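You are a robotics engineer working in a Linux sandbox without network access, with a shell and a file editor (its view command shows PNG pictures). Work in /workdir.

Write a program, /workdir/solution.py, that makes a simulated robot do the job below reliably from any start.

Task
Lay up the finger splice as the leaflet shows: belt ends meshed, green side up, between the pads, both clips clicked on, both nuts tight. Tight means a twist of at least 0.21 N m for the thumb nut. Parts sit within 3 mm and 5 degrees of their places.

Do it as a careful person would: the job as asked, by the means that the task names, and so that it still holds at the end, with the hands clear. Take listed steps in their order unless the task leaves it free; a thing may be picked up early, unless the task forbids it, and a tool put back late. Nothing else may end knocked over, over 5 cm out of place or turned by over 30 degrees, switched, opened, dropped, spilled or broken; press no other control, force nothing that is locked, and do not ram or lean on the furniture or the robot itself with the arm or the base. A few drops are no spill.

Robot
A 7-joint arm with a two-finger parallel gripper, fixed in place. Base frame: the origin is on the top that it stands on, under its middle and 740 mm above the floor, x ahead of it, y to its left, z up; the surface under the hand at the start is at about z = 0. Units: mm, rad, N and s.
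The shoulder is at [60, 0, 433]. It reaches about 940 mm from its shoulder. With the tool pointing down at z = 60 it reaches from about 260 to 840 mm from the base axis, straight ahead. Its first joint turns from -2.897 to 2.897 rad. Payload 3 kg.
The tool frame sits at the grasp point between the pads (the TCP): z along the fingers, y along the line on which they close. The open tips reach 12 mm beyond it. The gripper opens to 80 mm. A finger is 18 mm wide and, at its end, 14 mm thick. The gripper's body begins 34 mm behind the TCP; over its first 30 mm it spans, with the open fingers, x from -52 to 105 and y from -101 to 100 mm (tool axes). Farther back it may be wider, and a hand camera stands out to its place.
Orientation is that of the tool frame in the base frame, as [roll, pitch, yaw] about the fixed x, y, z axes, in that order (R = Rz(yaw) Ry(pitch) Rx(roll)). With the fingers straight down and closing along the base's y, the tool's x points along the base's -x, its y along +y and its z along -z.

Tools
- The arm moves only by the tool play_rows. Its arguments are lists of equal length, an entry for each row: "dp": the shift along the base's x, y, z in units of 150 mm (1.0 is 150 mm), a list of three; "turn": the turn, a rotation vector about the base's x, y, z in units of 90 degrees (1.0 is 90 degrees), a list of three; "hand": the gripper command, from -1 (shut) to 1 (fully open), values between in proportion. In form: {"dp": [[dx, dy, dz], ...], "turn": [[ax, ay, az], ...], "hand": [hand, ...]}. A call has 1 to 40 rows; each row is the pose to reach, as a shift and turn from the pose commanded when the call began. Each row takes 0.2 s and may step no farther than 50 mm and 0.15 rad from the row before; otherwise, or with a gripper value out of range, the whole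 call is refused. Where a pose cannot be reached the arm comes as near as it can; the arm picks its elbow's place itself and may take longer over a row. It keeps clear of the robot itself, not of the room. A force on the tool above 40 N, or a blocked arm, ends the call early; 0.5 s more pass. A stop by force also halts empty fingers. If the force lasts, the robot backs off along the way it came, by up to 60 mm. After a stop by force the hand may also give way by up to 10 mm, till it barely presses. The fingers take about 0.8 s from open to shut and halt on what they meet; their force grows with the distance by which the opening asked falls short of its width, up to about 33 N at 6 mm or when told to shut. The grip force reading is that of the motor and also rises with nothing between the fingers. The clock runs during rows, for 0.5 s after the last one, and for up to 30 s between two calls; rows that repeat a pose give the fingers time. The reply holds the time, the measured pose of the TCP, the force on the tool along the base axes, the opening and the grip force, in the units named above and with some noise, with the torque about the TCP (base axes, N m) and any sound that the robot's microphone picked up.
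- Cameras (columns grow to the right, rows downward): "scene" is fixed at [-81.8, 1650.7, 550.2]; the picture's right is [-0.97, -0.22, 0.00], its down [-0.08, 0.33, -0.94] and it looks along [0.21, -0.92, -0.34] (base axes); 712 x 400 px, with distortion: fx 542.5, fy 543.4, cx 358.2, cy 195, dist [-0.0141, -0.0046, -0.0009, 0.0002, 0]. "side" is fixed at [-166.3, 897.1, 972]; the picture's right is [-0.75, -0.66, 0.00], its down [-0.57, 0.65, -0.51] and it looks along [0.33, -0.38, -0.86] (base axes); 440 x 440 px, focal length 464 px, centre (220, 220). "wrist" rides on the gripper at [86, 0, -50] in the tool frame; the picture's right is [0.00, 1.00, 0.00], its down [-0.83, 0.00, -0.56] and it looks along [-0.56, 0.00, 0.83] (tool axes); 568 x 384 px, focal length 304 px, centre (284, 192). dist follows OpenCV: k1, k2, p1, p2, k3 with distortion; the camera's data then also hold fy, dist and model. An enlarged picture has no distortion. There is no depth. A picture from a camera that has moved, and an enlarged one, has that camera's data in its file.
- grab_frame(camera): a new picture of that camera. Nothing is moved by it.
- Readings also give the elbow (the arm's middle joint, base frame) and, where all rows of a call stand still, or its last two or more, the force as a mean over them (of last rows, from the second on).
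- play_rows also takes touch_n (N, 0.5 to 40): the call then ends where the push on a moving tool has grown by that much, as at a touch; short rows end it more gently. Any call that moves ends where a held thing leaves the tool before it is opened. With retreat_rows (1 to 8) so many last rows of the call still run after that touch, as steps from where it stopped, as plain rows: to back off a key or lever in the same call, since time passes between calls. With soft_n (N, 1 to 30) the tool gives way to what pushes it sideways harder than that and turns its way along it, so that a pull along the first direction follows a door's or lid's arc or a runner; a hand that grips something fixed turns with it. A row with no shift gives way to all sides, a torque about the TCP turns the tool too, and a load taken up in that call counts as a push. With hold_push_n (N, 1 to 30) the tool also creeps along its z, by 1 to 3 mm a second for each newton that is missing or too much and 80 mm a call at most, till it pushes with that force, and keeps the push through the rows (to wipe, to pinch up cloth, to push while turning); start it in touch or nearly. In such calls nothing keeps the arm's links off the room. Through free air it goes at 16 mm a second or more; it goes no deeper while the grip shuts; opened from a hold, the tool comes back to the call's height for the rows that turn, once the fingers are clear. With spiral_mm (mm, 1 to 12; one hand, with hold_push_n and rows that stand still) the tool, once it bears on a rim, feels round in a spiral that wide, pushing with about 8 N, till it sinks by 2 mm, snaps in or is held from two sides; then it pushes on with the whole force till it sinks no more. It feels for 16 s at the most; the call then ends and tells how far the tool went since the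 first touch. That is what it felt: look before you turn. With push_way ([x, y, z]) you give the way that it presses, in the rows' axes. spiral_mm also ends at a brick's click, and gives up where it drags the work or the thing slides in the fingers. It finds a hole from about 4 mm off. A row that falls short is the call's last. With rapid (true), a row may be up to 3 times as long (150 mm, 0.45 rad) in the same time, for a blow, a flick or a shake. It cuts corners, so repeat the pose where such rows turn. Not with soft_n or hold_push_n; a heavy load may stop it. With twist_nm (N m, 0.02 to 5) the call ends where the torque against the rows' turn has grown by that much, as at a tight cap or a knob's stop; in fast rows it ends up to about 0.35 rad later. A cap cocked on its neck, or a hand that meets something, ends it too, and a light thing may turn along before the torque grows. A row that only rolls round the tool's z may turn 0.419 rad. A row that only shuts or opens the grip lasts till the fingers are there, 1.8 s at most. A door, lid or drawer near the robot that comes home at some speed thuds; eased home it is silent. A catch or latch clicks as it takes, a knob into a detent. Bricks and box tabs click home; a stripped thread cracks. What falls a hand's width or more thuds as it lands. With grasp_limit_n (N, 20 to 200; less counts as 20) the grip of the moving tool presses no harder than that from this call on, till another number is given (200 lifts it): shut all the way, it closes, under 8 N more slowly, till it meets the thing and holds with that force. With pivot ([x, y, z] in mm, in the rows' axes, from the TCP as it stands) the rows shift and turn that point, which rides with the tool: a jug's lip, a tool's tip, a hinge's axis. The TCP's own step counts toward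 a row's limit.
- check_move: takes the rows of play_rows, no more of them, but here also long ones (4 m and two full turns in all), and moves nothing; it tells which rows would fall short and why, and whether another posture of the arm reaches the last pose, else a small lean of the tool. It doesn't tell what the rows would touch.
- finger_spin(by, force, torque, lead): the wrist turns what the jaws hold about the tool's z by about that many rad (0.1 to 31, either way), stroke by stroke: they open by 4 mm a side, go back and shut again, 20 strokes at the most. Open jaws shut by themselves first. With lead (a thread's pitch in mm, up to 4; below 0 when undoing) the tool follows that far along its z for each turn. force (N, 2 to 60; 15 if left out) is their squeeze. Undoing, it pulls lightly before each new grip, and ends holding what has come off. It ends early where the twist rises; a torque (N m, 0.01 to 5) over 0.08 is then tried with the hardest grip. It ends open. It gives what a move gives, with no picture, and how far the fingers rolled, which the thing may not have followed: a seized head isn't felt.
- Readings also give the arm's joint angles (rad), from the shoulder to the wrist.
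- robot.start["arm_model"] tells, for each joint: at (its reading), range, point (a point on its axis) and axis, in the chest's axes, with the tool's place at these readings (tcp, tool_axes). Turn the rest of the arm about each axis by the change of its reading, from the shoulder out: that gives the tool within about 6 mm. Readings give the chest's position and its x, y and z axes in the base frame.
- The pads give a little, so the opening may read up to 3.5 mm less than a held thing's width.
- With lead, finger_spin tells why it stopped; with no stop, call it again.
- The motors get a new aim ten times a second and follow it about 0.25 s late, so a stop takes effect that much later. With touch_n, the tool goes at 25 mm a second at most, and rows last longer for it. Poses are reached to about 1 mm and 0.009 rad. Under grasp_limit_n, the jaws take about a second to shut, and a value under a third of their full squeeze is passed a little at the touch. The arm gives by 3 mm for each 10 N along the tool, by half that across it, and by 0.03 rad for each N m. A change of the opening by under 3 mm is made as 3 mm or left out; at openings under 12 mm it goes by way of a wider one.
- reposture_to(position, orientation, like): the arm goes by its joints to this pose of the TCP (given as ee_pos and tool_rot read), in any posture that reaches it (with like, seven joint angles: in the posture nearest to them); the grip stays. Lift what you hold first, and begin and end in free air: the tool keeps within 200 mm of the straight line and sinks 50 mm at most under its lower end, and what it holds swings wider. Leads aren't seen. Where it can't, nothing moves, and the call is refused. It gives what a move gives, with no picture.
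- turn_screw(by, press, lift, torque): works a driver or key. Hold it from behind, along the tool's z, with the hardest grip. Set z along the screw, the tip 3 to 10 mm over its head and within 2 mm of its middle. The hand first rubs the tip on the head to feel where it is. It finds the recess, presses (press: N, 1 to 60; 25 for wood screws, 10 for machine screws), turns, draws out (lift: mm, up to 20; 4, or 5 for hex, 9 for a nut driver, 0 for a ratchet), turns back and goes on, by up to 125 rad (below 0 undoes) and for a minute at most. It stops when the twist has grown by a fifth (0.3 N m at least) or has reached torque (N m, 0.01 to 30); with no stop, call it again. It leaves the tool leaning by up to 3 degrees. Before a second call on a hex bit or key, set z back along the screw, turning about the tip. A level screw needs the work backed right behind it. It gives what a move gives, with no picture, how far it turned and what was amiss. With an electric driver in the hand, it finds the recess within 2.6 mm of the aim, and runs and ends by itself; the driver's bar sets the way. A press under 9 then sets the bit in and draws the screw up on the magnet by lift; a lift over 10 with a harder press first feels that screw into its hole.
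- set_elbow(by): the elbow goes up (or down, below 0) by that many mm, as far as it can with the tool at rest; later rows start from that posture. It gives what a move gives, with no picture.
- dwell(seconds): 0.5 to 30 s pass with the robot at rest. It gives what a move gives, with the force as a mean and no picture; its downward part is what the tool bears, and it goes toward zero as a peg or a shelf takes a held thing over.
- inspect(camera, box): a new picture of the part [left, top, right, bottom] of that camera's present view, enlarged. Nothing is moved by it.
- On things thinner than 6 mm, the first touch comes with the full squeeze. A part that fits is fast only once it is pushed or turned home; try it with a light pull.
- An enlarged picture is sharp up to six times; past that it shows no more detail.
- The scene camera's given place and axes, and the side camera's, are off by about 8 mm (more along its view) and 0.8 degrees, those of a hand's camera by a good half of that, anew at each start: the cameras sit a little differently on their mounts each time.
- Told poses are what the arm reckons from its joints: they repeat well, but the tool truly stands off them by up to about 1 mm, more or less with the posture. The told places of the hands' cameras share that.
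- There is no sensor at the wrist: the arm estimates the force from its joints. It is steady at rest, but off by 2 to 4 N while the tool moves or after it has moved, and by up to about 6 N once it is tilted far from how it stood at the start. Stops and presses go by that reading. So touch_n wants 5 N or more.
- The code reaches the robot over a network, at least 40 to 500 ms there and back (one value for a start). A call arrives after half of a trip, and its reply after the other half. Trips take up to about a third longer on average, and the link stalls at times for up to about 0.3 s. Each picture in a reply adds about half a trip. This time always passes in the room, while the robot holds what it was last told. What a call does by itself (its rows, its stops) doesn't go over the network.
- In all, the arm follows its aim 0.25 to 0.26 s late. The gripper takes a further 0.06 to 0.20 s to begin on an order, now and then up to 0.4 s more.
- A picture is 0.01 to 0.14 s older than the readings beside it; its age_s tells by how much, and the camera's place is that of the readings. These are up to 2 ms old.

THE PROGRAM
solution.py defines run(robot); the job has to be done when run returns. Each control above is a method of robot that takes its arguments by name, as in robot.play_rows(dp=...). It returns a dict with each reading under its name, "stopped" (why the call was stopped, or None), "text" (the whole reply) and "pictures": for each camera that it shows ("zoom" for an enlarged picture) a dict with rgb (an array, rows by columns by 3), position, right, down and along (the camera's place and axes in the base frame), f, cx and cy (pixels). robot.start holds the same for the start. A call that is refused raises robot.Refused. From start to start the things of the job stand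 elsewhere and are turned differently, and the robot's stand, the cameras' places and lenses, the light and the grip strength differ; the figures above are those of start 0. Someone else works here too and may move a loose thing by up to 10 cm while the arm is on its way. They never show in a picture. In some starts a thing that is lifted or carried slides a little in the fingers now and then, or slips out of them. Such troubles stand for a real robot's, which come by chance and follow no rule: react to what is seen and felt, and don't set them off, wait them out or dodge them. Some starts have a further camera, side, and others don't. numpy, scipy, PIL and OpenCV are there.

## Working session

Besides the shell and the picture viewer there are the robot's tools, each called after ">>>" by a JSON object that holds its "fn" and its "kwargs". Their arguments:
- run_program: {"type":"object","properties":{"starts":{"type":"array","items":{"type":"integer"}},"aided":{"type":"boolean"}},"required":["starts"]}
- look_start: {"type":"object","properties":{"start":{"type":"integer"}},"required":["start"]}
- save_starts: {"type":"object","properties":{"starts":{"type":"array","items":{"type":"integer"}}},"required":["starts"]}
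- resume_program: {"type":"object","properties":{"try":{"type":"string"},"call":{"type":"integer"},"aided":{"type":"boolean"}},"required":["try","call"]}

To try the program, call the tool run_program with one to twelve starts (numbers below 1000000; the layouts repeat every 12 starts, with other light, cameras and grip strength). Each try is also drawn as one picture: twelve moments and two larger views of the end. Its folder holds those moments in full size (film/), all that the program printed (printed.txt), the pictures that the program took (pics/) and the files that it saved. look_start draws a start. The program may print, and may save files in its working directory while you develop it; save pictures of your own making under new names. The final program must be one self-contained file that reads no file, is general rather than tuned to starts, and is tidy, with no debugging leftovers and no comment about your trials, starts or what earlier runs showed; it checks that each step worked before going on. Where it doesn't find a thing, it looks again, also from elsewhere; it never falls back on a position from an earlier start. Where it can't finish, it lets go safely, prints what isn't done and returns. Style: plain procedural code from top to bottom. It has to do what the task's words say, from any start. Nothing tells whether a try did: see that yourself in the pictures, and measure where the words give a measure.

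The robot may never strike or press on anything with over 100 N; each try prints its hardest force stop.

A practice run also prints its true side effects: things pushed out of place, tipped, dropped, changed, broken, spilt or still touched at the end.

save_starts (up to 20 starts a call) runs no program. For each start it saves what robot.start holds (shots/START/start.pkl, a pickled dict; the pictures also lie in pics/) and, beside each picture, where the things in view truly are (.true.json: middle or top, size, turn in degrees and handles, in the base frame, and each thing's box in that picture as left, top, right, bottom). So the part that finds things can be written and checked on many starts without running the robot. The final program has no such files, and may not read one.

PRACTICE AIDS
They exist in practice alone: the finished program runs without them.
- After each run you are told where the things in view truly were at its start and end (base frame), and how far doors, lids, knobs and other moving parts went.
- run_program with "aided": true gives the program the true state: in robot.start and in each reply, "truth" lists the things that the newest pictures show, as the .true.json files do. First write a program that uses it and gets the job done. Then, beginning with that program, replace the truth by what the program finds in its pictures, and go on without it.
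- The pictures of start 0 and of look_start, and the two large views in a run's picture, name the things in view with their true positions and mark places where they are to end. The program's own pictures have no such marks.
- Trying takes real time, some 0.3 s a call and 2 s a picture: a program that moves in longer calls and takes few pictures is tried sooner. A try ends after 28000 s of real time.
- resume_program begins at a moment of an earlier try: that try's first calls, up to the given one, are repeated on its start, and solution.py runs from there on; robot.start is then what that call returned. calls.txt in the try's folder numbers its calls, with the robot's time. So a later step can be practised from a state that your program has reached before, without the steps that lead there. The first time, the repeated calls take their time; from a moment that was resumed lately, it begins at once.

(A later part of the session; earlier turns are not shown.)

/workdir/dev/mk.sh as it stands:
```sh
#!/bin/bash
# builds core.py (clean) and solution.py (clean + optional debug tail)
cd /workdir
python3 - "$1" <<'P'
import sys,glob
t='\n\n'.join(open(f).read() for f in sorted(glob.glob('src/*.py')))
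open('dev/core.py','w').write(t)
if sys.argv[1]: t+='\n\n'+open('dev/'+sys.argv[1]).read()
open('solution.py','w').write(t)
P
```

```bash
cd /workdir; cat src/c_arm.py src/d_survey.py
```

```text
# ---------------------------------------------------------------- the arm

SHOULDER = np.array([60.0, 0.0, 433.0])
DOWN = np.diag([-1.0, 1.0, -1.0])
YAW_LIMITS = (-125, 235)
# Shut fingers whose opening reads less than this hold nothing.
EMPTY = 2.5


class Slipped(Exception):
    """The held part has left the fingers, near the place given."""


def heading(yaw, pitch=0.0):
    """Tool axes with the camera looking towards yaw; a positive pitch leans the fingers that way too."""
    return turn(y=-pitch, z=yaw) @ DOWN


def backed(tool, length):
    return tool @ frame((0, 0, -length))


def polar(tool):
    """A tool pose as the arm feels it: radius, azimuth, height, two leans and the wrist's yaw."""
    flat = tool[:2, 3] - SHOULDER[:2]
    axes = turn(z=-bearing(flat)) @ tool[:3, :3] @ DOWN
    tilt = np.arccos(np.clip(axes[2, 2], -1, 1))
    lean = np.cross((0, 0, 1), axes[:, 2]) / np.sinc(tilt / np.pi)
    yaw = bearing(Rotation.from_rotvec(-lean).apply(axes[:, 0]))
    return np.array([norm(flat), bearing(flat), tool[2, 3], lean[0], lean[1], (yaw - YAW_LIMITS[0]) % 360 + YAW_LIMITS[0]])


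def from_polar(values):
    radius, azimuth, height, lean_x, lean_y, yaw = values
    axes = Rotation.from_rotvec((lean_x, lean_y, 0)).as_matrix() @ heading(yaw)
    return frame(SHOULDER * (1, 1, 0), turn(z=azimuth)) @ frame((radius, 0, height), axes)


def strain(tool):
    """How awkward a tool pose is for the arm; infinite where the wrist is plainly out of reach."""
    local = carry(inv(backed(tool, 207)), SHOULDER)
    wrist = (-local[2], norm(local[:2]) - 88)
    stretch = norm(wrist)
    if not 235 < stretch < 719:
        return np.inf
    bend = bearing(wrist) - np.degrees(np.arccos((stretch ** 2 + 393 ** 2 - 327 ** 2) / (2 * 393 * stretch))) - 12
    if bend < -29:
        return np.inf
    return max(0, stretch - 700) / 6 + max(0, -15 - bend) / 8 + max(0, abs(polar(tool)[5] - 45) - 115) / 30


def note(cell, reply):
    cell['tool'] = frame(reply['ee_pos'], Rotation.from_euler('xyz', reply['tool_rot']).as_matrix())
    cell['opening'], cell['reply'] = reply['grip_width'], reply
    return reply


def spaced(keys, length, angle=0.13):
    """Poses on straight lines through the keys, in steps no greater than this."""
    poses = []
    for start, end in zip(keys, keys[1:]):
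        step = offset(end, start)
        count = max(1, int(np.ceil(max(norm(step[:3]) / length, norm(step[3:]) / angle))))
        poses += [nudge(start, step * (k + 1) / count) for k in range(count)]
    return poses


def as_rows(cell, poses):
    steps = np.array([offset(pose, cell['aim']) for pose in poses])
    for before, step in zip(steps, steps[1:]):
        if norm(step[3:] - before[3:]) > np.pi:
            step[3:] *= 1 - 2 * np.pi / norm(step[3:])
    return dict(dp=(steps[:, :3] / 150).tolist(), turn=(steps[:, 3:] / (np.pi / 2)).tolist(), hand=[cell['hand']] * len(poses))


def move(cell, keys, length=40.0, **options):
    """Moves the tool through these poses, so many mm to a row. Tells whether it went all the way unstopped.

    Rows count from the commanded pose, which no reply tells. So cell['aim'] keeps track of it: after a stop it
    lies on the rows' line, and what error creeps in is taken out bit by bit with the measured pose.
    """
    poses = spaced([cell['aim']] + keys + keys[-1:], length)
    while poses:
        batch, poses, before = poses[:24], poses[24:], cell['tool']
        reply = note(cell, cell['robot'].play_rows(**as_rows(cell, batch), **options))
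        error = offset(cell['tool'], batch[-1])
        if reply['stopped'] or norm(error[:3]) > 6 or norm(error[3:]) > 0.06:
            nearest = min(spaced([cell['aim']] + batch, 0.3), key=lambda pose: apart(pose, cell['tool']))
            cell['aim'] = nearest if apart(nearest, cell['tool']) < 4 else cell['tool']
            check_grip(cell, before)
            return False
        cell['aim'] = nudge(batch[-1], 0.25 * error)
        check_grip(cell, before)
    return True


def check_grip(cell, before):
    """Raises Slipped if the part went during the last move, or had gone before it."""
    just_now = 'left the tool' in str(cell['reply']['stopped'])
    if cell['held'] and (just_now or cell['opening'] < EMPTY):
        cell['held'] = None
        raise Slipped((cell['tool'] if just_now else before)[:3, 3])


def set_opening(cell, opening):
    """The opening that the fingers take from the next move on."""
    cell['hand'] = float(np.clip(opening / 40 - 1, -1, 1))


def work_fingers(cell, opening):
    set_opening(cell, opening)
    note(cell, cell['robot'].play_rows(**as_rows(cell, [cell['aim']] * 5)))


def reposture(cell, tool):
    """Goes to a pose in free air by the joints, which also brings the elbow back on top. Tells whether it could."""
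    _, azimuth, _, _, _, yaw = polar(tool)
    like = [np.radians(azimuth), 0.0, 0.0, 2.1, 0.0, 1.2, -np.radians(yaw)]
    before, orientation = cell['tool'], Rotation.from_matrix(tool[:3, :3]).as_euler('xyz').tolist()
    try:
        reply = note(cell, cell['robot'].reposture_to(position=tool[:3, 3].tolist(), orientation=orientation, like=like))
    except cell['robot'].Refused:
        return False
    cell['aim'] = cell['tool'] if reply['stopped'] else tool
    check_grip(cell, before)
    return True


def look(cell):
    return make_view(cell, cell['robot'].grab_frame(camera='wrist')['pictures']['wrist'])


# ---------------------------------------------------------------- keeping clear

def gap(one, other):
    """About how far apart two things (model, pose) are, up to 30 mm."""
    least = 30.0
    for (model, pose), (solid, place) in ((one, other), (other, one)):
        points = carry(inv(place) @ pose, model['points'])
        for corners, planes in zip(solid['solids'], solid['faces']):
            near = points[((points > corners.min(0) - least) & (points < corners.max(0) + least)).all(1)]
            if len(near):
                least = min(least, distance([planes], near).min())
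    return least


def is_clear(thing, things, margin):
    """Whether a thing keeps this far from the bench and the others; from the tall ones it keeps farther."""
    model, pose = thing
    if carry(pose, model['corners'])[:, 2].min() < min(margin, 1.0):
        return False
    for other, place in things:
        near = norm(carry(pose, model['middle']) - carry(place, other['middle'])) < model['radius'] + other['radius'] + 30
        if near and gap(thing, (other, place)) < (12 if other is LEAFLET else 5 if other is STAND else margin):
            return False
    return True


def surroundings(cell, but=None):
    """All that the hand has to keep clear of, as (model, pose)."""
    return fixtures(cell) + [(SHAPES[part['kind']], part['pose']) for part in cell['loose'] if part is not but]


def route(start, goal, height):
    """Key poses of a way that rises to this height, swings round the shoulder and sinks to the goal."""
    first, last = polar(start), polar(goal)
    swing = np.abs(last - first)[[1, 5]].max()
    for end in (first, last):
        end[2] = max(end[2], height)
        end[0] = max(end[0], 300) if swing > 15 else end[0]
    count = 1 + int(max(swing / 20, norm(start[:3, 3] - goal[:3, 3]) / 120))
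    return [from_polar(first + (last - first) * k / count) for k in range(count + 1)] + [goal]


def clear_route(cell, goal):
    """The lowest way to the goal that is clear for the hand with what it holds, or None."""
    things = surroundings(cell)
    moving = [(hand_shape(round(cell['opening'])), np.eye(4))]
    moving += [(SHAPES[cell['held']['kind']], cell['held']['pose'])] if cell['held'] else []
    for height in (0, 80, 100, 120, 150, 200, 260, 330):
        keys = route(cell['aim'], goal, height)
        if all(is_clear((model, tool @ pose), things, 8) for tool in keys[:1] + spaced(keys[:-1], 20, 0.2) for model, pose in moving):
            return keys
    return None


def travel(cell, goal):
    keys = clear_route(cell, goal)
    return keys is not None and move(cell, keys, 20 if cell['held'] else 40)


def in_reach(cell, above, tool):
    """Whether the arm, as it stands now, can travel to the one pose and go on to the other."""
    keys = clear_route(cell, above)
    return keys is not None and 'fall short' not in cell['robot'].check_move(**as_rows(cell, keys + [tool]))['text']


def rise(cell):
    """Goes up to a pose that the arm reaches whichever way its wrist is turned."""
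    _, azimuth, _, _, _, yaw = polar(cell['aim'])
    if not travel(cell, from_polar((480, azimuth, 370, 0, -0.4, np.clip(yaw, -100, 190)))):
        move(cell, [raised(cell['aim'], 120)])


def tidy_arm(cell):
    """Where the elbow has swung out or the wrist has flipped over, takes the usual posture. Tells whether it did."""
    elbow = turn(z=-polar(cell['tool'])[1]) @ (cell['reply']['elbow'] - SHOULDER)
    if abs(elbow[1]) < 110 and abs(cell['reply']['joint angles'][4]) < 1.6:
        return False
    rise(cell)
    _, azimuth, _, _, _, yaw = polar(cell['aim'])
    return reposture(cell, from_polar((450, azimuth, 400, 0, 0, np.clip(yaw, -100, 190))))
# ---------------------------------------------------------------- getting to know the cell

def high_pose(cell, azimuth, radius=270, pitch=-17):
    """The tool pose in which the camera looks out from high up along an azimuth."""
    camera = SHOULDER * (1, 1, 0) + turn(z=azimuth) @ (radius, 0, 670)
    axes = heading(azimuth, pitch)
    return frame(camera - axes @ cell['mount'][:3, 3], axes)


def high_view(cell, *where):
    """A picture from such a pose, with the fingers shut out of the way."""
    set_opening(cell, 0)
    if not reposture(cell, high_pose(cell, *where)):
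        move(cell, route(cell['aim'], high_pose(cell, *where), 0))
    return look(cell)


def come_free(cell, side):
    """Takes the usual posture high over the bench. An arm that is hooked round its stand first swings on past it."""
    _, azimuth, height, _, _, yaw = polar(cell['aim'])
    set_opening(cell, 0)
    move(cell, [raised(cell['aim'], max(0, 420 - height))])
    for swing in range(0, 151, 25):
        if any(reposture(cell, high_pose(cell, side * goal)) for goal in (64, -22, -65)):
            return
        move(cell, [from_polar((480, azimuth + side * swing, 420, 0, 0, yaw * (1 - swing / 150)))])
    raise RuntimeError('the arm found no way over the bench')


def aimed_at(cell, target, yaw, pitch, away):
    """The tool pose that has the target in the middle of the picture, so far away."""
    axes = heading(yaw, pitch)
    return frame(target - axes @ carry(cell['mount'], (0, 0, away)), axes)


def solve_mount(cell, told_mount, sightings):
    """How the camera truly sits on the hand, and where the jig stands, from the jig's pose in several views."""
    def misfit(values):
        mount, jig = nudge(told_mount, values[:6]), nudge(cell['jig'], values[6:])
        errors = [offset(tool @ mount @ seen, jig) / ((1, 1, 1, 0.012, 0.012, 0.003) * np.array(norm(seen[:3, 3]) / 700))
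                  for tool, seen in sightings]
        return np.r_[np.ravel(errors), values[:6] / (8, 8, 10, 0.01, 0.01, 0.01), jig[2] / (0.003, 0.003, np.inf, 0.6)]

    values = least_squares(misfit, np.zeros(12), x_scale='jac', loss='soft_l1', f_scale=2).x
    cell['mount'], cell['jig'] = nudge(told_mount, values[:6]), nudge(cell['jig'], values[6:])


def sight_jig(cell, view, spans):
    """The jig's pose before the camera, with the tool's pose; nothing if the picture doesn't bear it out."""
    for span in spans:
        pose = scan(JIG, cell['jig'], view, span, cell['tall'])
        pose, support = fit(JIG, pose, [view], (10, 10, 10, 0.02, 0.02, 0.02), (5, 4, 3, 2, 2), cell['tall'])
        if support > 0.6:
            return [(view['tool'], inv(view['pose']) @ pose)]
    return []


def calibrate(cell):
    """Views the jig from several sides and distances, to correct the told place of the camera."""
    told_mount, sightings = cell['mount'], []
    for x, y, yaw, pitch, away in ((0, 0, 0, -30, 420), (0, 30, 90, -10, 300), (-40, 0, 150, 10, 260), (60, 0, 90, -25, 170),
                                   (0, -30, -80, -30, 330), (-50, 0, -90, 5, 170), (0, 0, 0, 0, 200)):
        tool = aimed_at(cell, carry(cell['jig'], (x, y, 25)), bearing(cell['jig'][:, 0]) + yaw, pitch, away)
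        if strain(tool) < 2 and is_clear((hand_shape(0), tool), fixtures(cell), 15) and travel(cell, tool):
            view = look(cell)
            sightings += sight_jig(cell, view, (24, 12, 40) if len(sightings) < 3 else (8, 16))
            solve_mount(cell, told_mount, sightings)
            cell['views'] += [view] if away > 250 else []
    if len(sightings) < 3:
        raise RuntimeError('the jig could not be measured')
    for view in cell['views']:
        view['pose'] = view['tool'] @ cell['mount']


def place_leaflet(cell):
    leaflet = find_leaflet(cell, cell['views'])
    if leaflet is not None:
        cell['tall'] = [(STAND, np.eye(4)), (LEAFLET, leaflet)]


def list_parts(cell, kind, views):
    """Replaces what is known of the loose parts of one kind by what these views show."""
    found = distinct(kind, [sighting for view in views for sighting in spot_parts(cell, view, kind)])
    cell['loose'] = [part for part in cell['loose'] if part['kind'] != kind]
    cell['loose'] += [dict(kind=kind, pose=pose) for _, pose in found[:cell['wanted'].count(kind)]]


def survey(cell):
    """Finds the jig, the leaflet and the loose parts, and calibrates the camera."""
    side = 1 if cell['tool'][1, 3] > 0 else -1
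    come_free(cell, side)
    cell['views'] = [high_view(cell, side * azimuth) for azimuth in (64, 21, -22, -65)]
    jig = find_jig(cell['views'])
    if jig is None:
        cell['views'] += [high_view(cell, side * azimuth, 330, -27) for azimuth in (-100, -45, 0, 45, 100)]
        jig = find_jig(cell['views'])
    if jig is None:
        raise RuntimeError('the jig was not found')
    cell['jig'], cell['white'] = jig, bench_colour(cell['views'])
    place_leaflet(cell)
    calibrate(cell)
    place_leaflet(cell)
    # The steps count the side of the jig that faces the leaflet as its back.
    if any(model is LEAFLET and carry(inv(cell['jig']), pose[:3, 3])[1] > 0 for model, pose in cell['tall']):
        cell['jig'] = cell['jig'] @ frame(axes=turn(z=180))
    for kind in dict.fromkeys(cell['wanted']):
        list_parts(cell, kind, cell['views'])
    # What lies close to the jig is taken first, while the jig is still low.
    cell['loose'].sort(key=lambda part: norm(part['pose'][:2, 3] - cell['jig'][:2, 3]))
```

```bash
cd /workdir; cat src/e_plan.py
```

```text
# ---------------------------------------------------------------- choosing a grasp

# Where the fingers may take a part: the point between the pads, the part's axis along which they close,
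# the width there, and a cost. Grips that cost 10 or more only serve to move a part, not to lay it in.
GRIPS = {
    'pad': [((0, y, 0), 0, 56, abs(y) / 5) for y in (0, -9, 9)] + [((x, 0, 0), 1, 40, 10 + abs(x) / 10) for x in (0, -16, 16)],
    'belt': [((x, 0, 0), 1, 40, abs(x + 6) / 20) for x in (-6, 9, 23, -25)] + [((x, 0, 0), 1, 40, 12) for x in (38, -62)],
    'clip': [((0, 0, 9.5), 1, 34, 0), ((0, 0, 11.5), 1, 34, 1), ((0, 0, 13.5), 1, 34, 12), ((0, 0, -4), 1, 72, 13), ((0, 0, 7.5), 0, 18, 10)]
            + [((0, y, 0), 2, 29, 10 + abs(y) / 10) for y in (0, -9, 9)] + [((0, y, -4), 2, 9, 13) for y in (-29, 29)]
            + [((0, y, -4), 0, 17.4, 13) for y in (-29, 29)],
    'plate': [((0, y, 0), 0, 50, abs(y) / 8) for y in (0, -18, 18)] + [((0, y, 0), 0, 50, 12) for y in (-40, 40)],
    'nut': [((0, 0, 3), 1, 29.5, 0), ((0, 0, 7), 1, 29.5, 11)],
}
# The turns that leave a part looking the same.
SYMMETRIES = {
    'pad': [turn(x=x, z=z) for x in (0, 180) for z in (0, 180)],
    'belt': [turn()],
    'clip': [turn(z=z) for z in (0, 180)],
    'plate': [turn(x=x, z=z) for x in (0, 180) for z in (0, 180)],
    'nut': [turn(z=z) for z in range(0, 360, 30)],
}
# How far the finger tips stay above a part's underside, and the most the hand may lean when it lays the part in.
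TIP_HEIGHT = {'pad': 4.5, 'belt': -3.5, 'clip': 2.0, 'plate': 2.5, 'nut': 3.5}
LEAN = {'pad': 12, 'belt': 22, 'clip': 12, 'plate': 12, 'nut': 3}
# The turn that rights a fallen part; a flat one is only turned past its tipping point, and settles when let go.
RIGHTING_TURN = {'pad': 55, 'belt': 120, 'clip': 90, 'plate': 55, 'nut': 90}
PITCHES = (0, 5, 10, 15, 20, 25, 30, 33, -5, -10, -20, -30, -38, -45, -52, -55)
STAND_OFF = 95.0


def lean(pose):
    return np.degrees(np.arccos(min(1.0, abs(pose[2, 2]))))


def grasps(kind, pose, twist=None):
    """All ways to take a part as it lies, as dicts.

    With a twist they are rough ones: the fingers close level, and so many degrees askew to the part's sides.
    """
    rough = twist is not None
    pose = levelled(kind, pose) if rough else pose
    upright = np.abs(pose[2, :3]).argmax()
    down = -pose[:3, upright] * np.sign(pose[2, upright])
    depths = carry(pose, SHAPES[kind]['corners']) @ down
    tip_heights = [max(TIP_HEIGHT[kind], (1.2 if kind == 'belt' else 2.0) - underside(kind, pose))]
    tip_heights += [min(tip_heights[0] + 5, np.ptp(depths) - 3.6)] if underside(kind, pose) > 3 else []
    spins = SYMMETRIES[kind] if kind == 'nut' else (turn(), -turn())
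    result = []
    for (point, axis, width, cost), spin, tip_height in itertools.product(GRIPS[kind], spins, tip_heights):
        closing = turn(z=twist or 0) @ pose[:3, :3] @ spin[:, axis]
        for pitch in PITCHES if abs(closing @ down) < 0.3 else ():
            across = np.cross(closing, down) / norm(np.cross(closing, down))
            axes = np.c_[across, closing, np.cross(across, closing)] @ turn(y=-pitch)
            place = carry(pose, point) - 4.5 * axes[:, 2]
            tips = carry(frame(place, axes), [(-9, 0, 12), (9, 0, 12)])
            tool = frame(place - down * max(0, (tips @ down).max() - depths.max() + tip_height), axes)
            effort = abs(pitch) / 12 + rough + abs(twist or 0) / 5 + tip_height - tip_heights[0] + strain(tool)
            result.append(dict(tool=tool, pose=pose, width=width, twist=twist, rough=rough, final=cost < 10, cost=cost + effort))
    return result


def way_out(tool):
    """The poses by which a gripped part is lifted off and drawn back along the fingers."""
    return [raised(tool, 8), raised(backed(tool, min(STAND_OFF, 50 / abs(tool[2, 2]))), 8)]


def roomy_opening(grasp, own, things, spares=(22, 14, 8, 5)):
    """The widest of a few openings with which the hand can come down on its own part and leave again, or None."""
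    tools = [backed(grasp['tool'], back) for back in (0, 15, 40, STAND_OFF)] + way_out(grasp['tool'])
    for spare in (40, 30, 20) if grasp['rough'] else spares:
        opening = min(80, round(grasp['width']) + spare)
        if gap((hand_shape(opening - 3 if grasp['rough'] else round(grasp['width']) + 3), grasp['tool']), own) < 0.3:
            break
        if all(is_clear((hand_shape(opening), tool), things, min(1.5, spare / 8)) for tool in tools):
            return opening
    return None


def seated_tools(cell, kind, seat, held, width, margin):
    """The tool poses that put a part, held so, in its seat without the hand meeting anything; easiest first."""
    tools = [cell['jig'] @ seat @ frame(axes=symmetry) @ inv(held) for symmetry in SYMMETRIES[kind]]
    tools = sorted((tool for tool in tools if tool[2, 2] < 0 and lean(tool) < LEAN[kind] and strain(tool) < np.inf),
                   key=lambda tool: strain(tool) + abs(polar(tool)[5] - 45) / 200)
    hand = hand_shape(round(width) + 2)
    return (tool for tool in tools if is_clear((hand, tool), fixtures(cell), margin))


def is_bare(cell, place):
    """Whether the pictures show bare bench around this place."""
    ring = place + np.array([(r * np.cos(a), r * np.sin(a), 0) for r in (20, 45, 70) for a in np.arange(12) * np.pi / 6])
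    for view in cell['views']:
        pixels = project(view, ring)
        if in_picture(view, pixels).all():
            colours = sample(view['rgb'], pixels[None])[0] / cell['white']
            if np.mean((colours.min(1) > 0.55) & (np.ptp(colours, axis=1) < 0.12)) > 0.95:
                return True
    return False


def spare_places(cell):
    """Places on the bench beside the jig where a part can be set down and taken anew."""
    places = [carry(cell['jig'], (x, y, 0)) * (1, 1, 0) for y in (185, 145, -150) for x in (20, 90, -50, 160, -120)]
    return [place for place in places if 370 < norm(place[:2] - SHOULDER[:2]) < 700 and is_bare(cell, place)]


def resting_tools(cell, part, held, width, axes):
    """Tool poses that set a held part down on a spare place, turned so but for its yaw; easiest first.

    Where the hand would meet the bench first, the part may be let go a little above it.
    """
    kind = part['kind']
    things = surroundings(cell, part)
    resting = [frame((0, 0, -underside(kind, frame(axes=axes))), turn(z=yaw) @ axes) for yaw in range(0, 360, 30)]
    hand = hand_shape(min(80, round(width) + 14))
    drop = max(0, 1.1 - carry(resting[0] @ inv(held), hand['corners'])[:, 2].min())
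    for place in cell['spare'] if drop < (1.5 if kind == 'clip' else 9) else ():
        poses = sorted((raised(frame(place), drop) @ pose for pose in resting), key=lambda pose: abs(polar(pose @ inv(held))[5] - 45))
        for pose in poses[:8]:
            tool = pose @ inv(held)
            if strain(tool) < 1 and is_clear((SHAPES[kind], raised(pose, 2)), things, 28):
                if all(is_clear((hand, backed(tool, back)), things, 8) for back in (0, 35, 70)):
                    yield tool


def ways_to_rest(kind, pose, tool):
    """How a part taken with this tool pose may be set on the bench: its axes turned to right it, and as it lies."""
    axes = levelled(kind, pose)[:3, :3]
    closing = axes @ pose[:3, :3].T @ tool[:3, 1] * (1, 1, 0)
    uprightness = abs if kind in ('pad', 'plate') else float
    swing = closing / norm(closing) * np.radians(RIGHTING_TURN[kind])
    turned = [Rotation.from_rotvec(way * swing).as_matrix() @ axes for way in (1, -1)]
    return [way for way in turned if uprightness(way[2, 2]) > uprightness(axes[2, 2]) + 0.7], [axes]


def useful_grasps(cell, part, seat, aims):
    """Grasps with room for the hand that serve these aims: to 'seat' the part, to 'right' it or to 'move' it nearer."""
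    kind, pose = part['kind'], part['pose']
    options = grasps(kind, pose)
    for aim in aims:
        if aim == 'move':
            options += [grasp for twist in (0, -15, 15, -30, 30) for grasp in grasps(kind, pose, twist)]
        options = [grasp for grasp in options if grasp['cost'] < np.inf]
        for grasp in sorted(options, key=lambda grasp: grasp['cost'] + 10 * (grasp['final'] and aim != 'seat')):
            held = inv(grasp['tool']) @ grasp['pose']
            if aim == 'seat':
                goals = seated_tools(cell, kind, seat, held, grasp['width'], 0.3) if grasp['final'] else ()
            else:
                ways = ways_to_rest(kind, grasp['pose'], grasp['tool'])[aim == 'move']
                goals = (tool for axes in ways for tool in resting_tools(cell, part, held, grasp['width'], axes))
            if 'opening' not in grasp and any(True for _ in goals):
                grasp['opening'] = roomy_opening(grasp, (SHAPES[kind], pose), surroundings(cell, part))
                if grasp['opening']:
                    yield dict(grasp, final=aim == 'seat')


def next_effort(cell, kind, pose, seat):
    """About how hard it would be to go on with a part that lay so."""
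    options = useful_grasps(cell, dict(kind=kind, pose=pose), seat, ('seat', 'right'))
    return next((round(grasp['cost']) + 30 * (not grasp['final']) for grasp in options), np.inf)


def choose_grasp(cell, part, seat, tried):
    """The best useful grasp that is in reach and has not failed before, or None."""
    for grasp in itertools.islice(useful_grasps(cell, part, seat, ('seat', 'right', 'move')), 60):
        tool = grasp['tool']
        if all(apart(tool, other) > 4 for other in tried) and in_reach(cell, backed(tool, STAND_OFF), backed(tool, -4)):
            return grasp
    return None


def ways_to_slide(cell, part):
    """Pairs of tool poses between which the shut fingers, pressing on a part, slide it to where it can be grasped."""
    kind, pose, things = part['kind'], part['pose'], surroundings(cell, part)
    top = np.r_[pose[:2, 3], carry(pose, SHAPES[kind]['corners'])[:, 2].max()]
    presses = [backed(frame(top, heading(yaw, pitch)), 12) for yaw in range(0, 360, 30) for pitch in (0, -25, 25)]
    presses.sort(key=lambda tool: strain(tool) + lean(tool) / 10)
    for length, way in itertools.product((25, 50, 80), range(0, 360, 30)):
        shifts = [frame(turn(z=way) @ (far, 0, 0)) for far in range(length, 0, -10)]
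        if all(is_clear((SHAPES[kind], raised(shift @ pose, 2.5)), things, 0.5) for shift in shifts):
            later = sorted(grasps(kind, shifts[1] @ pose), key=lambda grasp: grasp['cost'])[:10]
            if any(grasp['cost'] < np.inf and roomy_opening(grasp, (SHAPES[kind], grasp['pose']), things, (14,)) for grasp in later):
                clear = (tool for tool in presses if all(is_clear((hand_shape(0), shift @ tool), things, 4) for shift in shifts))
                yield from ((tool, shifts[0] @ tool) for tool in itertools.islice(clear, 3))
```

```bash
cd /workdir; cat src/f_job.py; cat dev/tail.py; cat dev/sum.sh
```

```text
# ---------------------------------------------------------------- keeping track of the parts

def forget(cell, part):
    cell['loose'] = [other for other in cell['loose'] if other is not part]


def same_way(kind, pose, like):
    """Of the poses that look the same, the one that is turned most like this other one."""
    if kind == 'nut':
        return pose @ frame(axes=turn(z=bearing(inv(pose) @ like[:, 0])))
    return min((pose @ frame(axes=symmetry) for symmetry in SYMMETRIES[kind]), key=lambda same: norm(offset(same, like)[3:]))


def search(cell, kind):
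    """Looks for a loose part of this kind from high up, from one place after another."""
    middle = polar(cell['jig'])[1]
    rise(cell)
    for azimuth, radius, pitch in ((0, 270, -17), (-45, 270, -17), (22, 400, -12), (-22, 400, -12), (45, 270, -17),
                                   (-90, 270, -22), (90, 270, -22), (0, 330, -35), (-55, 330, -35)):
        list_parts(cell, kind, [high_view(cell, np.clip(middle + azimuth, -105, 105), radius, pitch)])
        if any(part['kind'] == kind for part in cell['loose']):
            return
    raise RuntimeError(f'no {kind} was found')


def find_near(cell, kind, place, seat):
    """Looks from two sides for a part that lies anyhow near this place. Gives the part, or None."""
    tidy_arm(cell)
    set_opening(cell, 0)
    target = np.r_[place[:2], 25]
    guesses = [raised(cell['jig'] @ seat, height) for height in (0, 7, 16, 25)]
    for away, pitch, yaw in itertools.product((270, 380), (-18, 5), (0, 90, 180, -90)):
        middle = aimed_at(cell, target, bearing(target - SHOULDER) + yaw, pitch, away)
        tools = [middle @ frame((0, side, 0)) for side in (-90, 90)]
        if all(strain(tool) < 2 and is_clear((hand_shape(0), tool), fixtures(cell), 15) for tool in tools):
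            views = [look(cell) for tool in tools if travel(cell, tool)]
            if len(views) < 2:
                continue
            pose = spot_anyhow(cell, views, kind, guesses)
            if pose is None and kind == 'belt':
                pose = spot_anyhow(cell, views, 'upturned belt', [])
            if pose is not None:
                return dict(kind=kind, pose=same_way(kind, pose, frame(axes=turn(y=90))), views=views)
            if away > 300:
                break
    return None


def look_again(cell, part):
    """Finds the part anew from close by. Tells whether it is in sight; if so, its pose is brought up to date."""
    kind, view = part['kind'], look(cell)
    if 'views' in part:
        others = surroundings(cell, part)
        pose, _ = fit_anyhow(kind, part['pose'], part['views'] + [view], others)
        if fit(SHAPES[kind], pose, [view], (0.5, 0.5, 0.5, 0.01, 0.01, 0.01), (2, 2), others)[1] > 0.45:
            part['pose'] = same_way(kind, pose, part['pose'])
            return True
        if is_on_jig(cell, part):
            return False
        del part['views']
    found = [pose for _, pose in spot_parts(cell, view, kind, [part['pose']])]
    found.sort(key=lambda pose: norm(pose[:2, 3] - part['pose'][:2, 3]))
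    others = [other for other in cell['loose'] if other['kind'] == kind and other is not part]
    if not found:
        return False
    for other, pose in zip(others, found[1:]):
        other['pose'] = pose
    if len(found) == 1 and others and norm(found[0][:2, 3] - others[0]['pose'][:2, 3]) < 20:
        forget(cell, others[0])
    part['pose'] = same_way(kind, found[0], part['pose'])
    return True


def is_on_jig(cell, part):
    return gap((SHAPES[part['kind']], part['pose']), (JIG, cell['jig'])) < 30 and part['pose'][2, 3] > 18


def off_seat(cell, part, seat):
    """How far a part is beside its seat, and how far it stands above it at the most."""
    kind, goal = part['kind'], cell['jig'] @ seat
    pose = same_way(kind, part['pose'], goal)
    errors = carry(pose, SHAPES[kind]['corners']) - carry(goal, SHAPES[kind]['corners'])
    beside = norm(errors[:, :2].mean(0)) if kind == 'nut' else norm(errors[:, :2], axis=1).max()
    return beside, np.abs(errors[:, 2]).max()


# ---------------------------------------------------------------- taking a part

def slide_free(cell, part):
    """Presses lightly on a part that is hemmed in, and slides it out."""
    set_opening(cell, 0)
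    for start, end in itertools.islice(ways_to_slide(cell, part), 20):
        if in_reach(cell, raised(start, 60), end) and travel(cell, raised(start, 60)):
            move(cell, [raised(start, 12)], 16)
            if not move(cell, [raised(start, -12)], 2.5, touch_n=7):
                sunk = cell['aim'][2, 3] - start[2, 3] - 2.5
                move(cell, [raised(start, sunk)], 2.5)
                move(cell, [raised(end, sunk)], 5, touch_n=16)
                part['pose'] = frame(end[:3, 3] - start[:3, 3]) @ part['pose']
            move(cell, [raised(cell['aim'], 60)], 12)
            return


def approach(cell, part, seat, tried):
    """Brings the open hand in front of the part, and follows it if it lies otherwise than thought. Gives the grasp."""
    tidy_arm(cell)
    for attempt in range(5):
        set_opening(cell, 80)
        grasp = choose_grasp(cell, part, seat, tried)
        if grasp is None:
            if tidy_arm(cell):
                continue
            if 'views' in part:
                slide_free(cell, part)
            return None
        if not travel(cell, backed(grasp['tool'], STAND_OFF)):
            tried.append(grasp['tool'])
            continue
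        if not look_again(cell, part):
            return None
        others = sorted(grasps(part['kind'], part['pose'], grasp['twist']), key=lambda other: apart(other['tool'], grasp['tool']))
        for other in others[:1]:
            if other['width'] == grasp['width'] and apart(other['tool'], grasp['tool']) < 3 + attempt:
                return dict(grasp, tool=other['tool'], pose=other['pose'])
    return None


def grip(cell, part, grasp):
    """Closes in on the part and grips it. Tells whether it is between the fingers."""
    tool = grasp['tool']
    set_opening(cell, grasp['opening'])
    if move(cell, [backed(tool, 60), backed(tool, 24)], 20):
        move(cell, [tool], 4, touch_n=10)
    if apart(cell['tool'], tool) < 2.5:
        work_fingers(cell, 0)
        least, most = (EMPTY, grasp['opening'] - 4) if grasp['rough'] else (grasp['width'] - 5, grasp['width'] + 3)
        if least < cell['opening'] < most:
            cell['held'] = dict(kind=part['kind'], pose=inv(cell['tool']) @ grasp['pose'], width=grasp['width'], origin=tool)
            forget(cell, part)
            return True
        work_fingers(cell, grasp['opening'])
    move(cell, [backed(cell['aim'], 70)], 15)
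    return False


def check_hold(cell, view):
    """Measures how the part sits between the fingers. Tells whether it was seen there."""
    held, tool = cell['held'], view['tool']
    model = SQUEEZED_PAD[held['width']] if held['kind'] == 'pad' else SHAPES[held['kind']]
    best, best_support = fit(model, tool @ held['pose'], [view], (1, 1, 0.15, 0.005, 0.003, 0.02), (6, 4, 2, 2), axes=tool[:3, :3])
    best_support += 0.1
    for sink, swing in ((0, 0), (4, 0), (-3, 0), (8, 0), (0, 15), (0, -15), (4, 15), (4, -15), (3, 35), (3, -35)):
        slipped = raised(tool @ frame(axes=turn(y=swing)) @ held['pose'], -sink)
        pose, support = fit(model, slipped, [view], (3, 1, 2, 0.02, 0.1, 0.02), (9, 6, 4, 2, 2), axes=tool[:3, :3])
        if support > best_support:
            best, best_support = pose, support
        if best_support > 0.85:
            break
    if best_support > 0.65:
        held['pose'] = inv(tool) @ best
    return best_support > 0.65


def let_go(cell, opening):
    """Opens the fingers so far and backs away from the part."""
    cell['held'] = None
    work_fingers(cell, opening)
    move(cell, [backed(cell['aim'], 25), backed(cell['aim'], 70)], 12)


def first_in_reach(cell, tools, height):
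    """The first of these tool poses that can be reached from so far above, if need be in another posture; or None."""
    for _ in range(2):
        for tool in tools:
            if in_reach(cell, raised(tool, height), tool):
                return tool
        if not (tools and tidy_arm(cell)):
            break
    return None


def set_down(cell, seat):
    """Sets the held part down so that it can be taken anew.

    It goes to a spare place, right side up if the grasp allows, or else back to where it was taken from.
    """
    held = cell['held']
    kind = held['kind']
    part = dict(kind=kind, pose=cell['tool'] @ held['pose'])
    tools = []
    for axes in itertools.chain(*ways_to_rest(kind, part['pose'], cell['tool'])):
        options = itertools.islice(resting_tools(cell, part, held['pose'], held['width'], axes), 12)
        tools += sorted(options, key=lambda tool: next_effort(cell, kind, levelled(kind, tool @ held['pose']), seat))[:5]
    tool = first_in_reach(cell, tools + [held['origin']], 45)
    if tool is None or not travel(cell, raised(tool, 45)):
        raise RuntimeError(f'there is no place to set the {kind} down')
    move(cell, [raised(tool, 15)], 15)
    depth = 15 if tool is held['origin'] else underside(kind, cell['aim'] @ held['pose'])
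    floor = carry(cell['aim'], hand_shape(round(held['width']))['corners'])[:, 2].min()
    move(cell, [raised(cell['aim'], -min(depth, floor - 0.5))], 2.5, touch_n=7)
    cell['loose'].insert(0, dict(kind=kind, pose=levelled(kind, cell['tool'] @ held['pose'])))
    let_go(cell, cell['opening'] + 16)


# ---------------------------------------------------------------- laying a part in

# How high above its seat a part hovers, clear of the guides and pins that it has to pass.
HOVER = {'pad': 25.0, 'belt': 22.0, 'clip': 13.0, 'plate': 30.0, 'nut': 18.0}
# How high above its seat a part may stop and yet be in: a clip has still to be pressed home, a nut to be run down.
PLAY = {'pad': 1.2, 'belt': 1.2, 'clip': 10.5, 'plate': 1.2, 'nut': 11.0}
THREAD_PITCH = 1.25


def local_jig(cell, view, others):
    """The jig's pose as this view shows it, which takes up the arm's own small errors here."""
    pose, support = fit(JIG, cell['jig'], [view], (1, 1, 1, 0.002, 0.002, 0.002), (4, 3, 2, 2), cell['laid'] + others)
    return pose if support > 0.4 else cell['jig']


def line_up(cell, seat, tool):
    """Brings the held part over its seat, by its pose and the jig's in one picture. Gives the tool pose that seats it."""
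    held = cell['held']
    kind = held['kind']
    goal = same_way(kind, cell['jig'] @ seat, tool @ held['pose'])
    seat = inv(cell['jig']) @ goal
    if not travel(cell, raised(tool, max(HOVER[kind], 80 - underside(kind, goal)))):
        return None
    for _ in range(4):
        if not move(cell, [raised(tool, HOVER[kind])], 5, touch_n=12):
            return None
        view = look(cell)
        if not check_hold(cell, view):
            return None
        before, tool = tool, local_jig(cell, view, [(SHAPES[kind], view['tool'] @ held['pose'])]) @ seat @ inv(held['pose'])
        if apart(tool, before) < 2.5:
            return tool
        if next(seated_tools(cell, kind, seat, held['pose'], held['width'], -1.5), None) is None:
            return None
    return None


def lower(cell, tool, hover):
    """Lowers the held part gently till it touches. Gives how high above its seat it stopped."""
    move(cell, [raised(tool, hover), raised(tool, -1.0)], 2.0, touch_n=10)
    return cell['tool'][2, 3] - tool[2, 3]


def lay_in(cell, seat):
    """Lowers the held part into its seat. Gives how high above the seat it rests, or None if it won't go in."""
    held = cell['held']
    kind = held['kind']
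    for aside in (0, 0.5, -0.5):
        tool = first_in_reach(cell, list(itertools.islice(seated_tools(cell, kind, seat, held['pose'], held['width'], -1.5), 3)), 55)
        tool = None if tool is None else line_up(cell, seat, tool)
        if tool is None:
            break
        height = lower(cell, frame(aside * cell['jig'][:3, 1]) @ tool, HOVER[kind])
        if height < PLAY[kind]:
            return height
        move(cell, [raised(tool, HOVER[kind])], 6)
    move(cell, [raised(cell['aim'], max(0, 80 - underside(kind, cell['aim'] @ held['pose'])))], 15)
    return None


def push(cell, force, **options):
    """Presses along the fingers with this force for a moment. Gives the reply's text."""
    reply = note(cell, cell['robot'].play_rows(**as_rows(cell, [cell['aim']] * 10), hold_push_n=force, **options))
    cell['aim'] = cell['tool']
    return reply['text']


def press_clip(cell, height):
    """Pushes the clip down onto its pins; if it stands on their tops, it feels for them. Tells whether it snapped on."""
    heard = cell['reply']['text'] + (push(cell, 15, spiral_mm=2) if height > 5 else '')
    for force in (15, 29):
        if 'snap' not in heard and 'click' not in heard:
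            heard += push(cell, force)
    return 'snap' in heard or 'click' in heard


def resists_twist(cell):
    """Turns the nut on with the hardest grip. Tells whether that took more twist than the job asks for."""
    start = cell['aim']
    work_fingers(cell, 0)
    move(cell, [start @ frame(axes=turn(z=angle)) for angle in range(3, 25, 3)], twist_nm=0.25)
    resisted = 'torque grew' in str(cell['reply']['stopped'])
    move(cell, [start @ frame(axes=turn(z=angle)) for angle in (28, 32, 36, 40)])
    work_fingers(cell, 45)
    move(cell, [start])
    return resisted


def run_nut_down(cell, height):
    """Spins the nut down its stud from this height and tightens it. Tells whether it came tight."""
    cell['held'], seated, wrist = None, raised(cell['tool'], -height), cell['reply']['joint angles'][6]
    to_go = 2 * np.pi * height / THREAD_PITCH
    for _ in range(8):
        reply = note(cell, cell['robot'].finger_spin(by=min(25, to_go + 5), force=20, torque=0.3, lead=THREAD_PITCH))
        cell['aim'] = cell['tool']
        to_go = max(0, to_go - reply.get('fingers rolled', 0))
        work_fingers(cell, 45)
        # The strokes leave the wrist anywhere in its range, and the hand creeps up on a nut that is tight.
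        roll = np.degrees(wrist - reply['joint angles'][6])
        way_back = [cell['aim'] @ frame(axes=turn(z=roll * share)) for share in (1 / 3, 2 / 3)]
        move(cell, way_back + [raised(seated, to_go * THREAD_PITCH / (2 * np.pi))])
        if (to_go == 0 or reply['stopped']) and resists_twist(cell) and resists_twist(cell):
            return True
    return False


def is_seated(cell, kind, seat):
    """Whether one picture shows the part level in its seat."""
    model = SHAPES[kind]
    target = carry(cell['jig'] @ seat, (45 * (kind == 'belt'), 0, 0))
    tool = aimed_at(cell, target, bearing(-cell['aim'][:, 0]), 0, 185)
    if strain(tool) < 3 and is_clear((hand_shape(round(cell['opening'])), tool), fixtures(cell), 8):
        move(cell, [tool], 25)
    view = look(cell)
    goal = local_jig(cell, view, [(model, cell['jig'] @ seat)]) @ seat
    level, level_support = fit(model, goal, [view], (2, 2, 0.05, 0.001, 0.001, 0.03), (5, 3, 2, 2), fixtures(cell))
    askew, askew_support = fit(model, goal, [view], (3, 3, 3, 0.1, 0.1, 0.05), (9, 6, 4, 3, 2), fixtures(cell))
    level_beside, _ = off_seat(cell, dict(kind=kind, pose=level), seat)
    beside, height = off_seat(cell, dict(kind=kind, pose=askew), seat)
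    if height > 4.5 and askew_support > level_support + 0.1:
        return False
    return level_support > 0.55 and level_beside < 2.5 or askew_support > 0.75 and beside < 2.5


def take_home(cell, part, grasp, seat):
    """Takes the gripped part to its seat, makes it fast there and lets go. Tells whether it is fast.

    Where the grasp doesn't serve for that, or the part won't go in, it is set down for another grasp, which gives None.
    """
    kind = part['kind']
    beside, height = off_seat(cell, part, seat)
    if not (kind in ('clip', 'nut') and grasp['final'] and beside < 2.5 and height < PLAY[kind]):
        move(cell, way_out(grasp['tool']), 12)
        height = lay_in(cell, seat) if grasp['final'] and check_hold(cell, look(cell)) else None
    if height is None:
        set_down(cell, seat)
        return None
    fast = press_clip(cell, height) if kind == 'clip' else run_nut_down(cell, height) if kind == 'nut' else True
    let_go(cell, grasp['width'] + (6 if kind == 'pad' else 12))
    return fast


def fit_part(cell, kind, seat):
    """Fetches a part of this kind and fits it. Whenever that goes amiss, it finds the part anew and starts over."""
    tried = []
    for _ in range(16):
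        if not any(part['kind'] == kind for part in cell['loose']):
            search(cell, kind)
        part = next(part for part in cell['loose'] if part['kind'] == kind)
        grasp = approach(cell, part, seat, tried)
        fast, place = kind not in ('clip', 'nut'), part['pose'][:3, 3]
        if grasp is not None and grip(cell, part, grasp):
            try:
                made_fast = take_home(cell, part, grasp, seat)
                if made_fast is None:
                    continue
                if made_fast and is_seated(cell, kind, seat):
                    return
                fast, place = fast or made_fast, (cell['jig'] @ seat)[:3, 3]
            except Slipped as slip:
                place = slip.args[0]
        else:
            tried = [] if grasp is None else tried + [grasp['tool']]
            forget(cell, part)
        part = find_near(cell, kind, place, seat)
        if part is not None:
            if fast and max(off_seat(cell, part, seat)) < 2.5:
                return
            cell['loose'].insert(len(cell['loose']) if grasp is None and not is_on_jig(cell, part) else 0, part)
    raise RuntimeError(f'the {kind} would not go in')


# ---------------------------------------------------------------- the job

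# The leaflet's steps: a name, the kind of part, and its seat in the jig's frame.
STEPS = [
    ('lower pad', 'pad', frame((0, 0, 21))),
    ('left belt end', 'belt', frame((66, 0, 28.5), turn(z=180))),
    ('right belt end', 'belt', frame((-66, 0, 28.5))),
    ('left clip', 'clip', frame((122, 0, 45.5))),
    ('right clip', 'clip', frame((-122, 0, 45.5))),
    ('upper pad', 'pad', frame((0, 0, 36))),
    ('pressure plate', 'plate', frame((0, 0, 47))),
    ('back nut', 'nut', frame((0, -48, 62))),
    ('front nut', 'nut', frame((0, 48, 62))),
]


def withdraw(cell):
    """Lowers whatever is still held till it touches, lets go of it, and lifts the hand clear."""
    if cell['held']:
        held, cell['held'] = cell['held'], None
        move(cell, [raised(cell['aim'], -underside(held['kind'], cell['aim'] @ held['pose']))], 5, touch_n=7)
        work_fingers(cell, 80)
    move(cell, [backed(cell['aim'], 40), raised(backed(cell['aim'], 40), 60)], 20)


def run(robot):
    cell = dict(robot=robot, hand=1.0, held=None, loose=[], laid=[], tall=[(STAND, np.eye(4))],
                wanted=[kind for _, kind, _ in STEPS])
    note(cell, robot.start)
    picture = robot.start['pictures']['wrist']
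    cell['aim'] = cell['tool']
    cell['mount'] = inv(cell['tool']) @ frame(picture['position'], np.c_[picture['right'], picture['down'], picture['along']])
    try:
        survey(cell)
        cell['spare'] = spare_places(cell)
        for _, kind, seat in STEPS:
            fit_part(cell, kind, seat)
            cell['laid'].append((SHAPES[kind], cell['jig'] @ seat))
            cell['wanted'].remove(kind)
        print('The splice is laid up.')
    except (RuntimeError, robot.Refused) as trouble:
        print(f'Stopped: {trouble}. Not done:', ', '.join(name for name, _, _ in STEPS[len(cell['laid']):]))
    withdraw(cell)
import pickle, time, sys, traceback, warnings; warnings.filterwarnings("ignore", "Gimbal")
np.set_printoptions(precision=2, suppress=True, linewidth=220)
U = np.r_[1, 1, 1, 57.3, 57.3, 57.3]
DBG = dict(lines=[], log=[], t=0, cell=None, snaps=[])
def log(*a):
    s = ' '.join(f'{x:.2f}' if isinstance(x, float) else str(x) for x in a)
    s = ' | '.join(l for l in s.split('\n') if not l.startswith(('chest', 'elbow', 'joint', 'tool_rot', 'time')))
    DBG['lines'].append(f"[{len(DBG['log'])} {DBG['t']:.0f}s] " + s)
def pp(p):
    return None if p is None else f"{np.round(p[:3,3],1)}{np.round(Rotation.from_matrix(p[:3,:3]).as_euler('xyz',degrees=True),1)}"
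class Rec:
    def __init__(self, robot):
        self.robot, self.start, self.Refused = robot, robot.start, robot.Refused
    def __getattr__(self, name):
        def call(**kw):
            try: r = getattr(self.robot, name)(**kw)
            except self.Refused as e:
                log('REFUSED', name, e); DBG['log'].append((name, kw, str(e))); raise
            DBG['log'].append((name, kw, r)); DBG['t'] = r.get('time', DBG['t'])
            if name == 'grab_frame' and DBG['cell']:
                c = DBG['cell']; DBG['snaps'].append((len(DBG['log']), pickle.dumps(light(c))))
            extra = [l for l in r['text'].split('\n') if not l.startswith(('time', 'ee_pos', 'tool_rot', 'ft_', 'grip_', 'grasp_', 'joint', 'elbow', 'chest', 'taken', 'every row', 'mean force', 'stops so far'))]
            if r['stopped'] or extra: log('  !', name, ' / '.join(extra).replace('the force on the tool changed by as much as was asked; the commanded pose now lies on the row', 'TOUCH').replace("'s line, as far along as the tool got", '')[:300], r.get('ft_force', ''))
            return r
        return call
def light(c):
    names = {id(m): k for k, m in dict(SHAPES, STAND=STAND, LEAFLET=LEAFLET).items()}
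    d = {k: v for k, v in c.items() if k not in ('robot', 'views', 'reply')}
    for k in ('tall', 'laid'): d[k] = [(names[id(m)], p) for m, p in d[k]]
    d['loose'] = [{k: v for k, v in p.items() if k != 'views'} for p in d['loose']]
    return d
def trace(name, show):
    f = globals()[name]
    def g(cell, *a, **k):
        DBG['cell'] = cell; t = time.process_time()
        r = f(cell, *a, **k)
        s = show(cell, r, *a)
        if s is not None: log(name, s, f'({time.process_time()-t:.1f}s)' if time.process_time() - t > 3 else '')
        return r
    globals()[name] = g
trace('note', lambda c, r, *a: None)
trace('survey', lambda c, r: f"jig {pp(c['jig'])} mount {pp(c['mount'])} " + ' '.join(f"{p['kind']}{pp(p['pose'])}" for p in c['loose']))
trace('choose_grasp', lambda c, r, part, *a: f"{part['kind']} " + (f"polar {polar(r['tool'])*[1,1,1,57.3,57.3,1]} w {r['width']} open {r['opening']} cost {r['cost']:.1f} final {r['final']}" if r else 'None'))
trace('look_again', lambda c, r, part: f"{r} {pp(part['pose'])}")
trace('travel', lambda c, r, g: None if r else f"FAILED to {pp(g)} at {pp(c['tool'])}")
trace('grip', lambda c, r, *a: f"{r} opening {c['opening']} held {pp(c['held']['pose']) if c['held'] else ''}")
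trace('check_hold', lambda c, r, v: f"{r} {pp(c['held']['pose'])} sup {fit(SQUEEZED_PAD[c['held']['width']] if c['held']['kind'] == 'pad' else SHAPES[c['held']['kind']], v['tool'] @ c['held']['pose'], [v], (.01,)*3+(1e-4,)*3, (2,))[1]:.2f}")
trace('lower', lambda c, r, t, h: f"{c['held']['kind']} {r:.1f} {offset(c['tool'], t) * U}")
trace('is_seated', lambda c, r, *a: f"{r}")
trace('tidy_arm', lambda c, r: 'done' if r else None)
trace('press_clip', lambda c, r, h: f"{r} z {c['tool'][2, 3]:.1f}")
trace('find_near', lambda c, r, k, p, s: f"{k} near {p} -> " + (f"{pp(r['pose'])} in jig {pp(inv(c['jig']) @ r['pose'])} off {np.array(off_seat(c, r, s))}" if r else 'None'))
trace('set_down', lambda c, r, *a: pp(c['loose'][0]['pose']) if c['loose'] else '')
trace('resists_twist', lambda c, r: f'{r}')
trace('search', lambda c, r, k: k)
trace('fit_part', lambda c, r, k, s: f'=========== {k} done')
_fit_part = fit_part
def fit_part(cell, kind, seat):
    pickle.dump(light(cell), open(f"cell_{len(cell['laid'])}.pkl", 'wb'))
    log('STEP', len(cell['laid']), kind)
    return _fit_part(cell, kind, seat)
QUICK = False
if QUICK:
    def run_nut_down(cell, height):
        cell['held'] = None; return True
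    _is_seated = is_seated
    def is_seated(cell, kind, seat): return kind == 'nut' or _is_seated(cell, kind, seat)
DROPS = False
if DROPS:
    # practice only: opens the fingers at a random moment of some carries
    _move, _grip = move, grip
    def grip(cell, part, grasp):
        r = _grip(cell, part, grasp)
        rng = DBG.setdefault('rng', np.random.default_rng(int(abs(cell['jig'][0, 3]) * 1000)))
        n = DBG.setdefault('drops', {}); k = len(cell['laid'])
        DBG['drop'] = rng.uniform(0, 1) if r and grasp['final'] and n.get(k, 0) < 1 else None
        return r
    def move(cell, keys, *a, **k):
        if cell['held'] and DBG.get('drop') is not None and not k and len(keys) > 2:
            P = spaced([cell['aim']] + keys, 5)
            near = [i for i, p in enumerate(P) if norm(p[:2, 3] - P[-1][:2, 3]) < 150]
            if norm(P[-1][:2, 3] - cell['jig'][:2, 3]) < 140:
                i = near[int(DBG['drop'] * len(near))]; DBG['drop'] = None; DBG['drops'][len(cell['laid'])] = 1
                _move(cell, P[:i + 1][::-1][::8][::-1])
                w = cell['held']['width']; h, cell['held'] = cell['held'], None
                log('FORCED DROP at', pp(inv(cell['jig']) @ cell['tool'] @ h['pose']))
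                work_fingers(cell, w + 20); work_fingers(cell, 0); cell['held'] = h
                return _move(cell, [cell['aim']])
        return _move(cell, keys, *a, **k)
RESUME = None
if RESUME:
    def survey(cell):
        c = pickle.load(open(RESUME, 'rb')); M = dict(SHAPES, STAND=STAND, LEAFLET=LEAFLET)
        for k in ('tall', 'laid'): c[k] = [(M[m], p) for m, p in c[k]]
        cell.update(c); cell['views'] = []
        STEPS[:] = STEPS[len(cell['laid']):]
    def spare_places(cell): return cell['spare']
real_run = run
def run(robot):
    try:
        real_run(Rec(robot))
    except Exception:
        log(traceback.format_exc()); print(traceback.format_exc()[-600:])
    finally:
        open('trace.txt', 'w').write('\n'.join(DBG['lines']) + '\n')
        pickle.dump((robot.start, DBG['log'], DBG['snaps']), open('log.pkl', 'wb'))
trace('slide_free', lambda c, r, p: f"{pp(p['pose'])} tool {pp(c['tool'])}")
#!/bin/bash
cd /workdir
for d in runs/$1_*; do echo ${d#runs/} $(grep fit_part $d/trace.txt | sed -E 's/\[([0-9]+) .*=== ([a-z]+).*/\1/' | awk '{printf "%d ", $1-p; p=$1}') "| slips $(grep -c 'left the tool' $d/trace.txt) unseated $(grep -c 'is_seated False' $d/trace.txt) nograsp $(grep -c 'choose_grasp .* None' $d/trace.txt) lost $(grep -c 'find_near.*None' $d/trace.txt) failed $(grep -c FAILED $d/trace.txt) force $(grep -c 'passed its limit' $d/trace.txt) refused $(grep -c REFUSED $d/trace.txt) gripF $(grep -c 'grip False' $d/trace.txt) holdF $(grep -c 'check_hold False' $d/trace.txt)"; done
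```

```bash
cd /workdir; dev/mk.sh; python3 -m pyflakes solution.py 2>&1 | head; python3 - <<'P'
import ast,re,collections
t=open('solution.py').read()
tree=ast.parse(t)
names=[n.name for n in tree.body if isinstance(n,(ast.FunctionDef,ast.ClassDef))]+[x.id for n in tree.body if isinstance(n,ast.Assign) for x in n.targets]
for n in names:
    if len(re.findall(r'\b'+n+r'\b',t))<2: print('unused',n)
for n in tree.body:
    if isinstance(n,ast.FunctionDef):
        used={x.id for x in ast.walk(n) if isinstance(x,ast.Name) and isinstance(x.ctx,ast.Load)}
        st={x.id for x in ast.walk(n) if isinstance(x,ast.Name) and isinstance(x.ctx,ast.Store)}|{a.arg for a in n.args.args}
        u=st-used-{'_'}
        if u: print(n.name,u)
print(collections.Counter(len(l)//10*10 for l in t.split('\n')))
P
awk 'length>120{print FILENAME":"FNR": "length}' src/*.py | wc -l
```

```text
python3.13: No module named pyflakes
Counter({0: 311, 20: 183, 30: 144, 40: 115, 60: 114, 70: 108, 10: 96, 80: 93, 100: 93, 90: 88, 50: 79, 110: 66, 120: 32, 130: 12, 140: 1})
41
```

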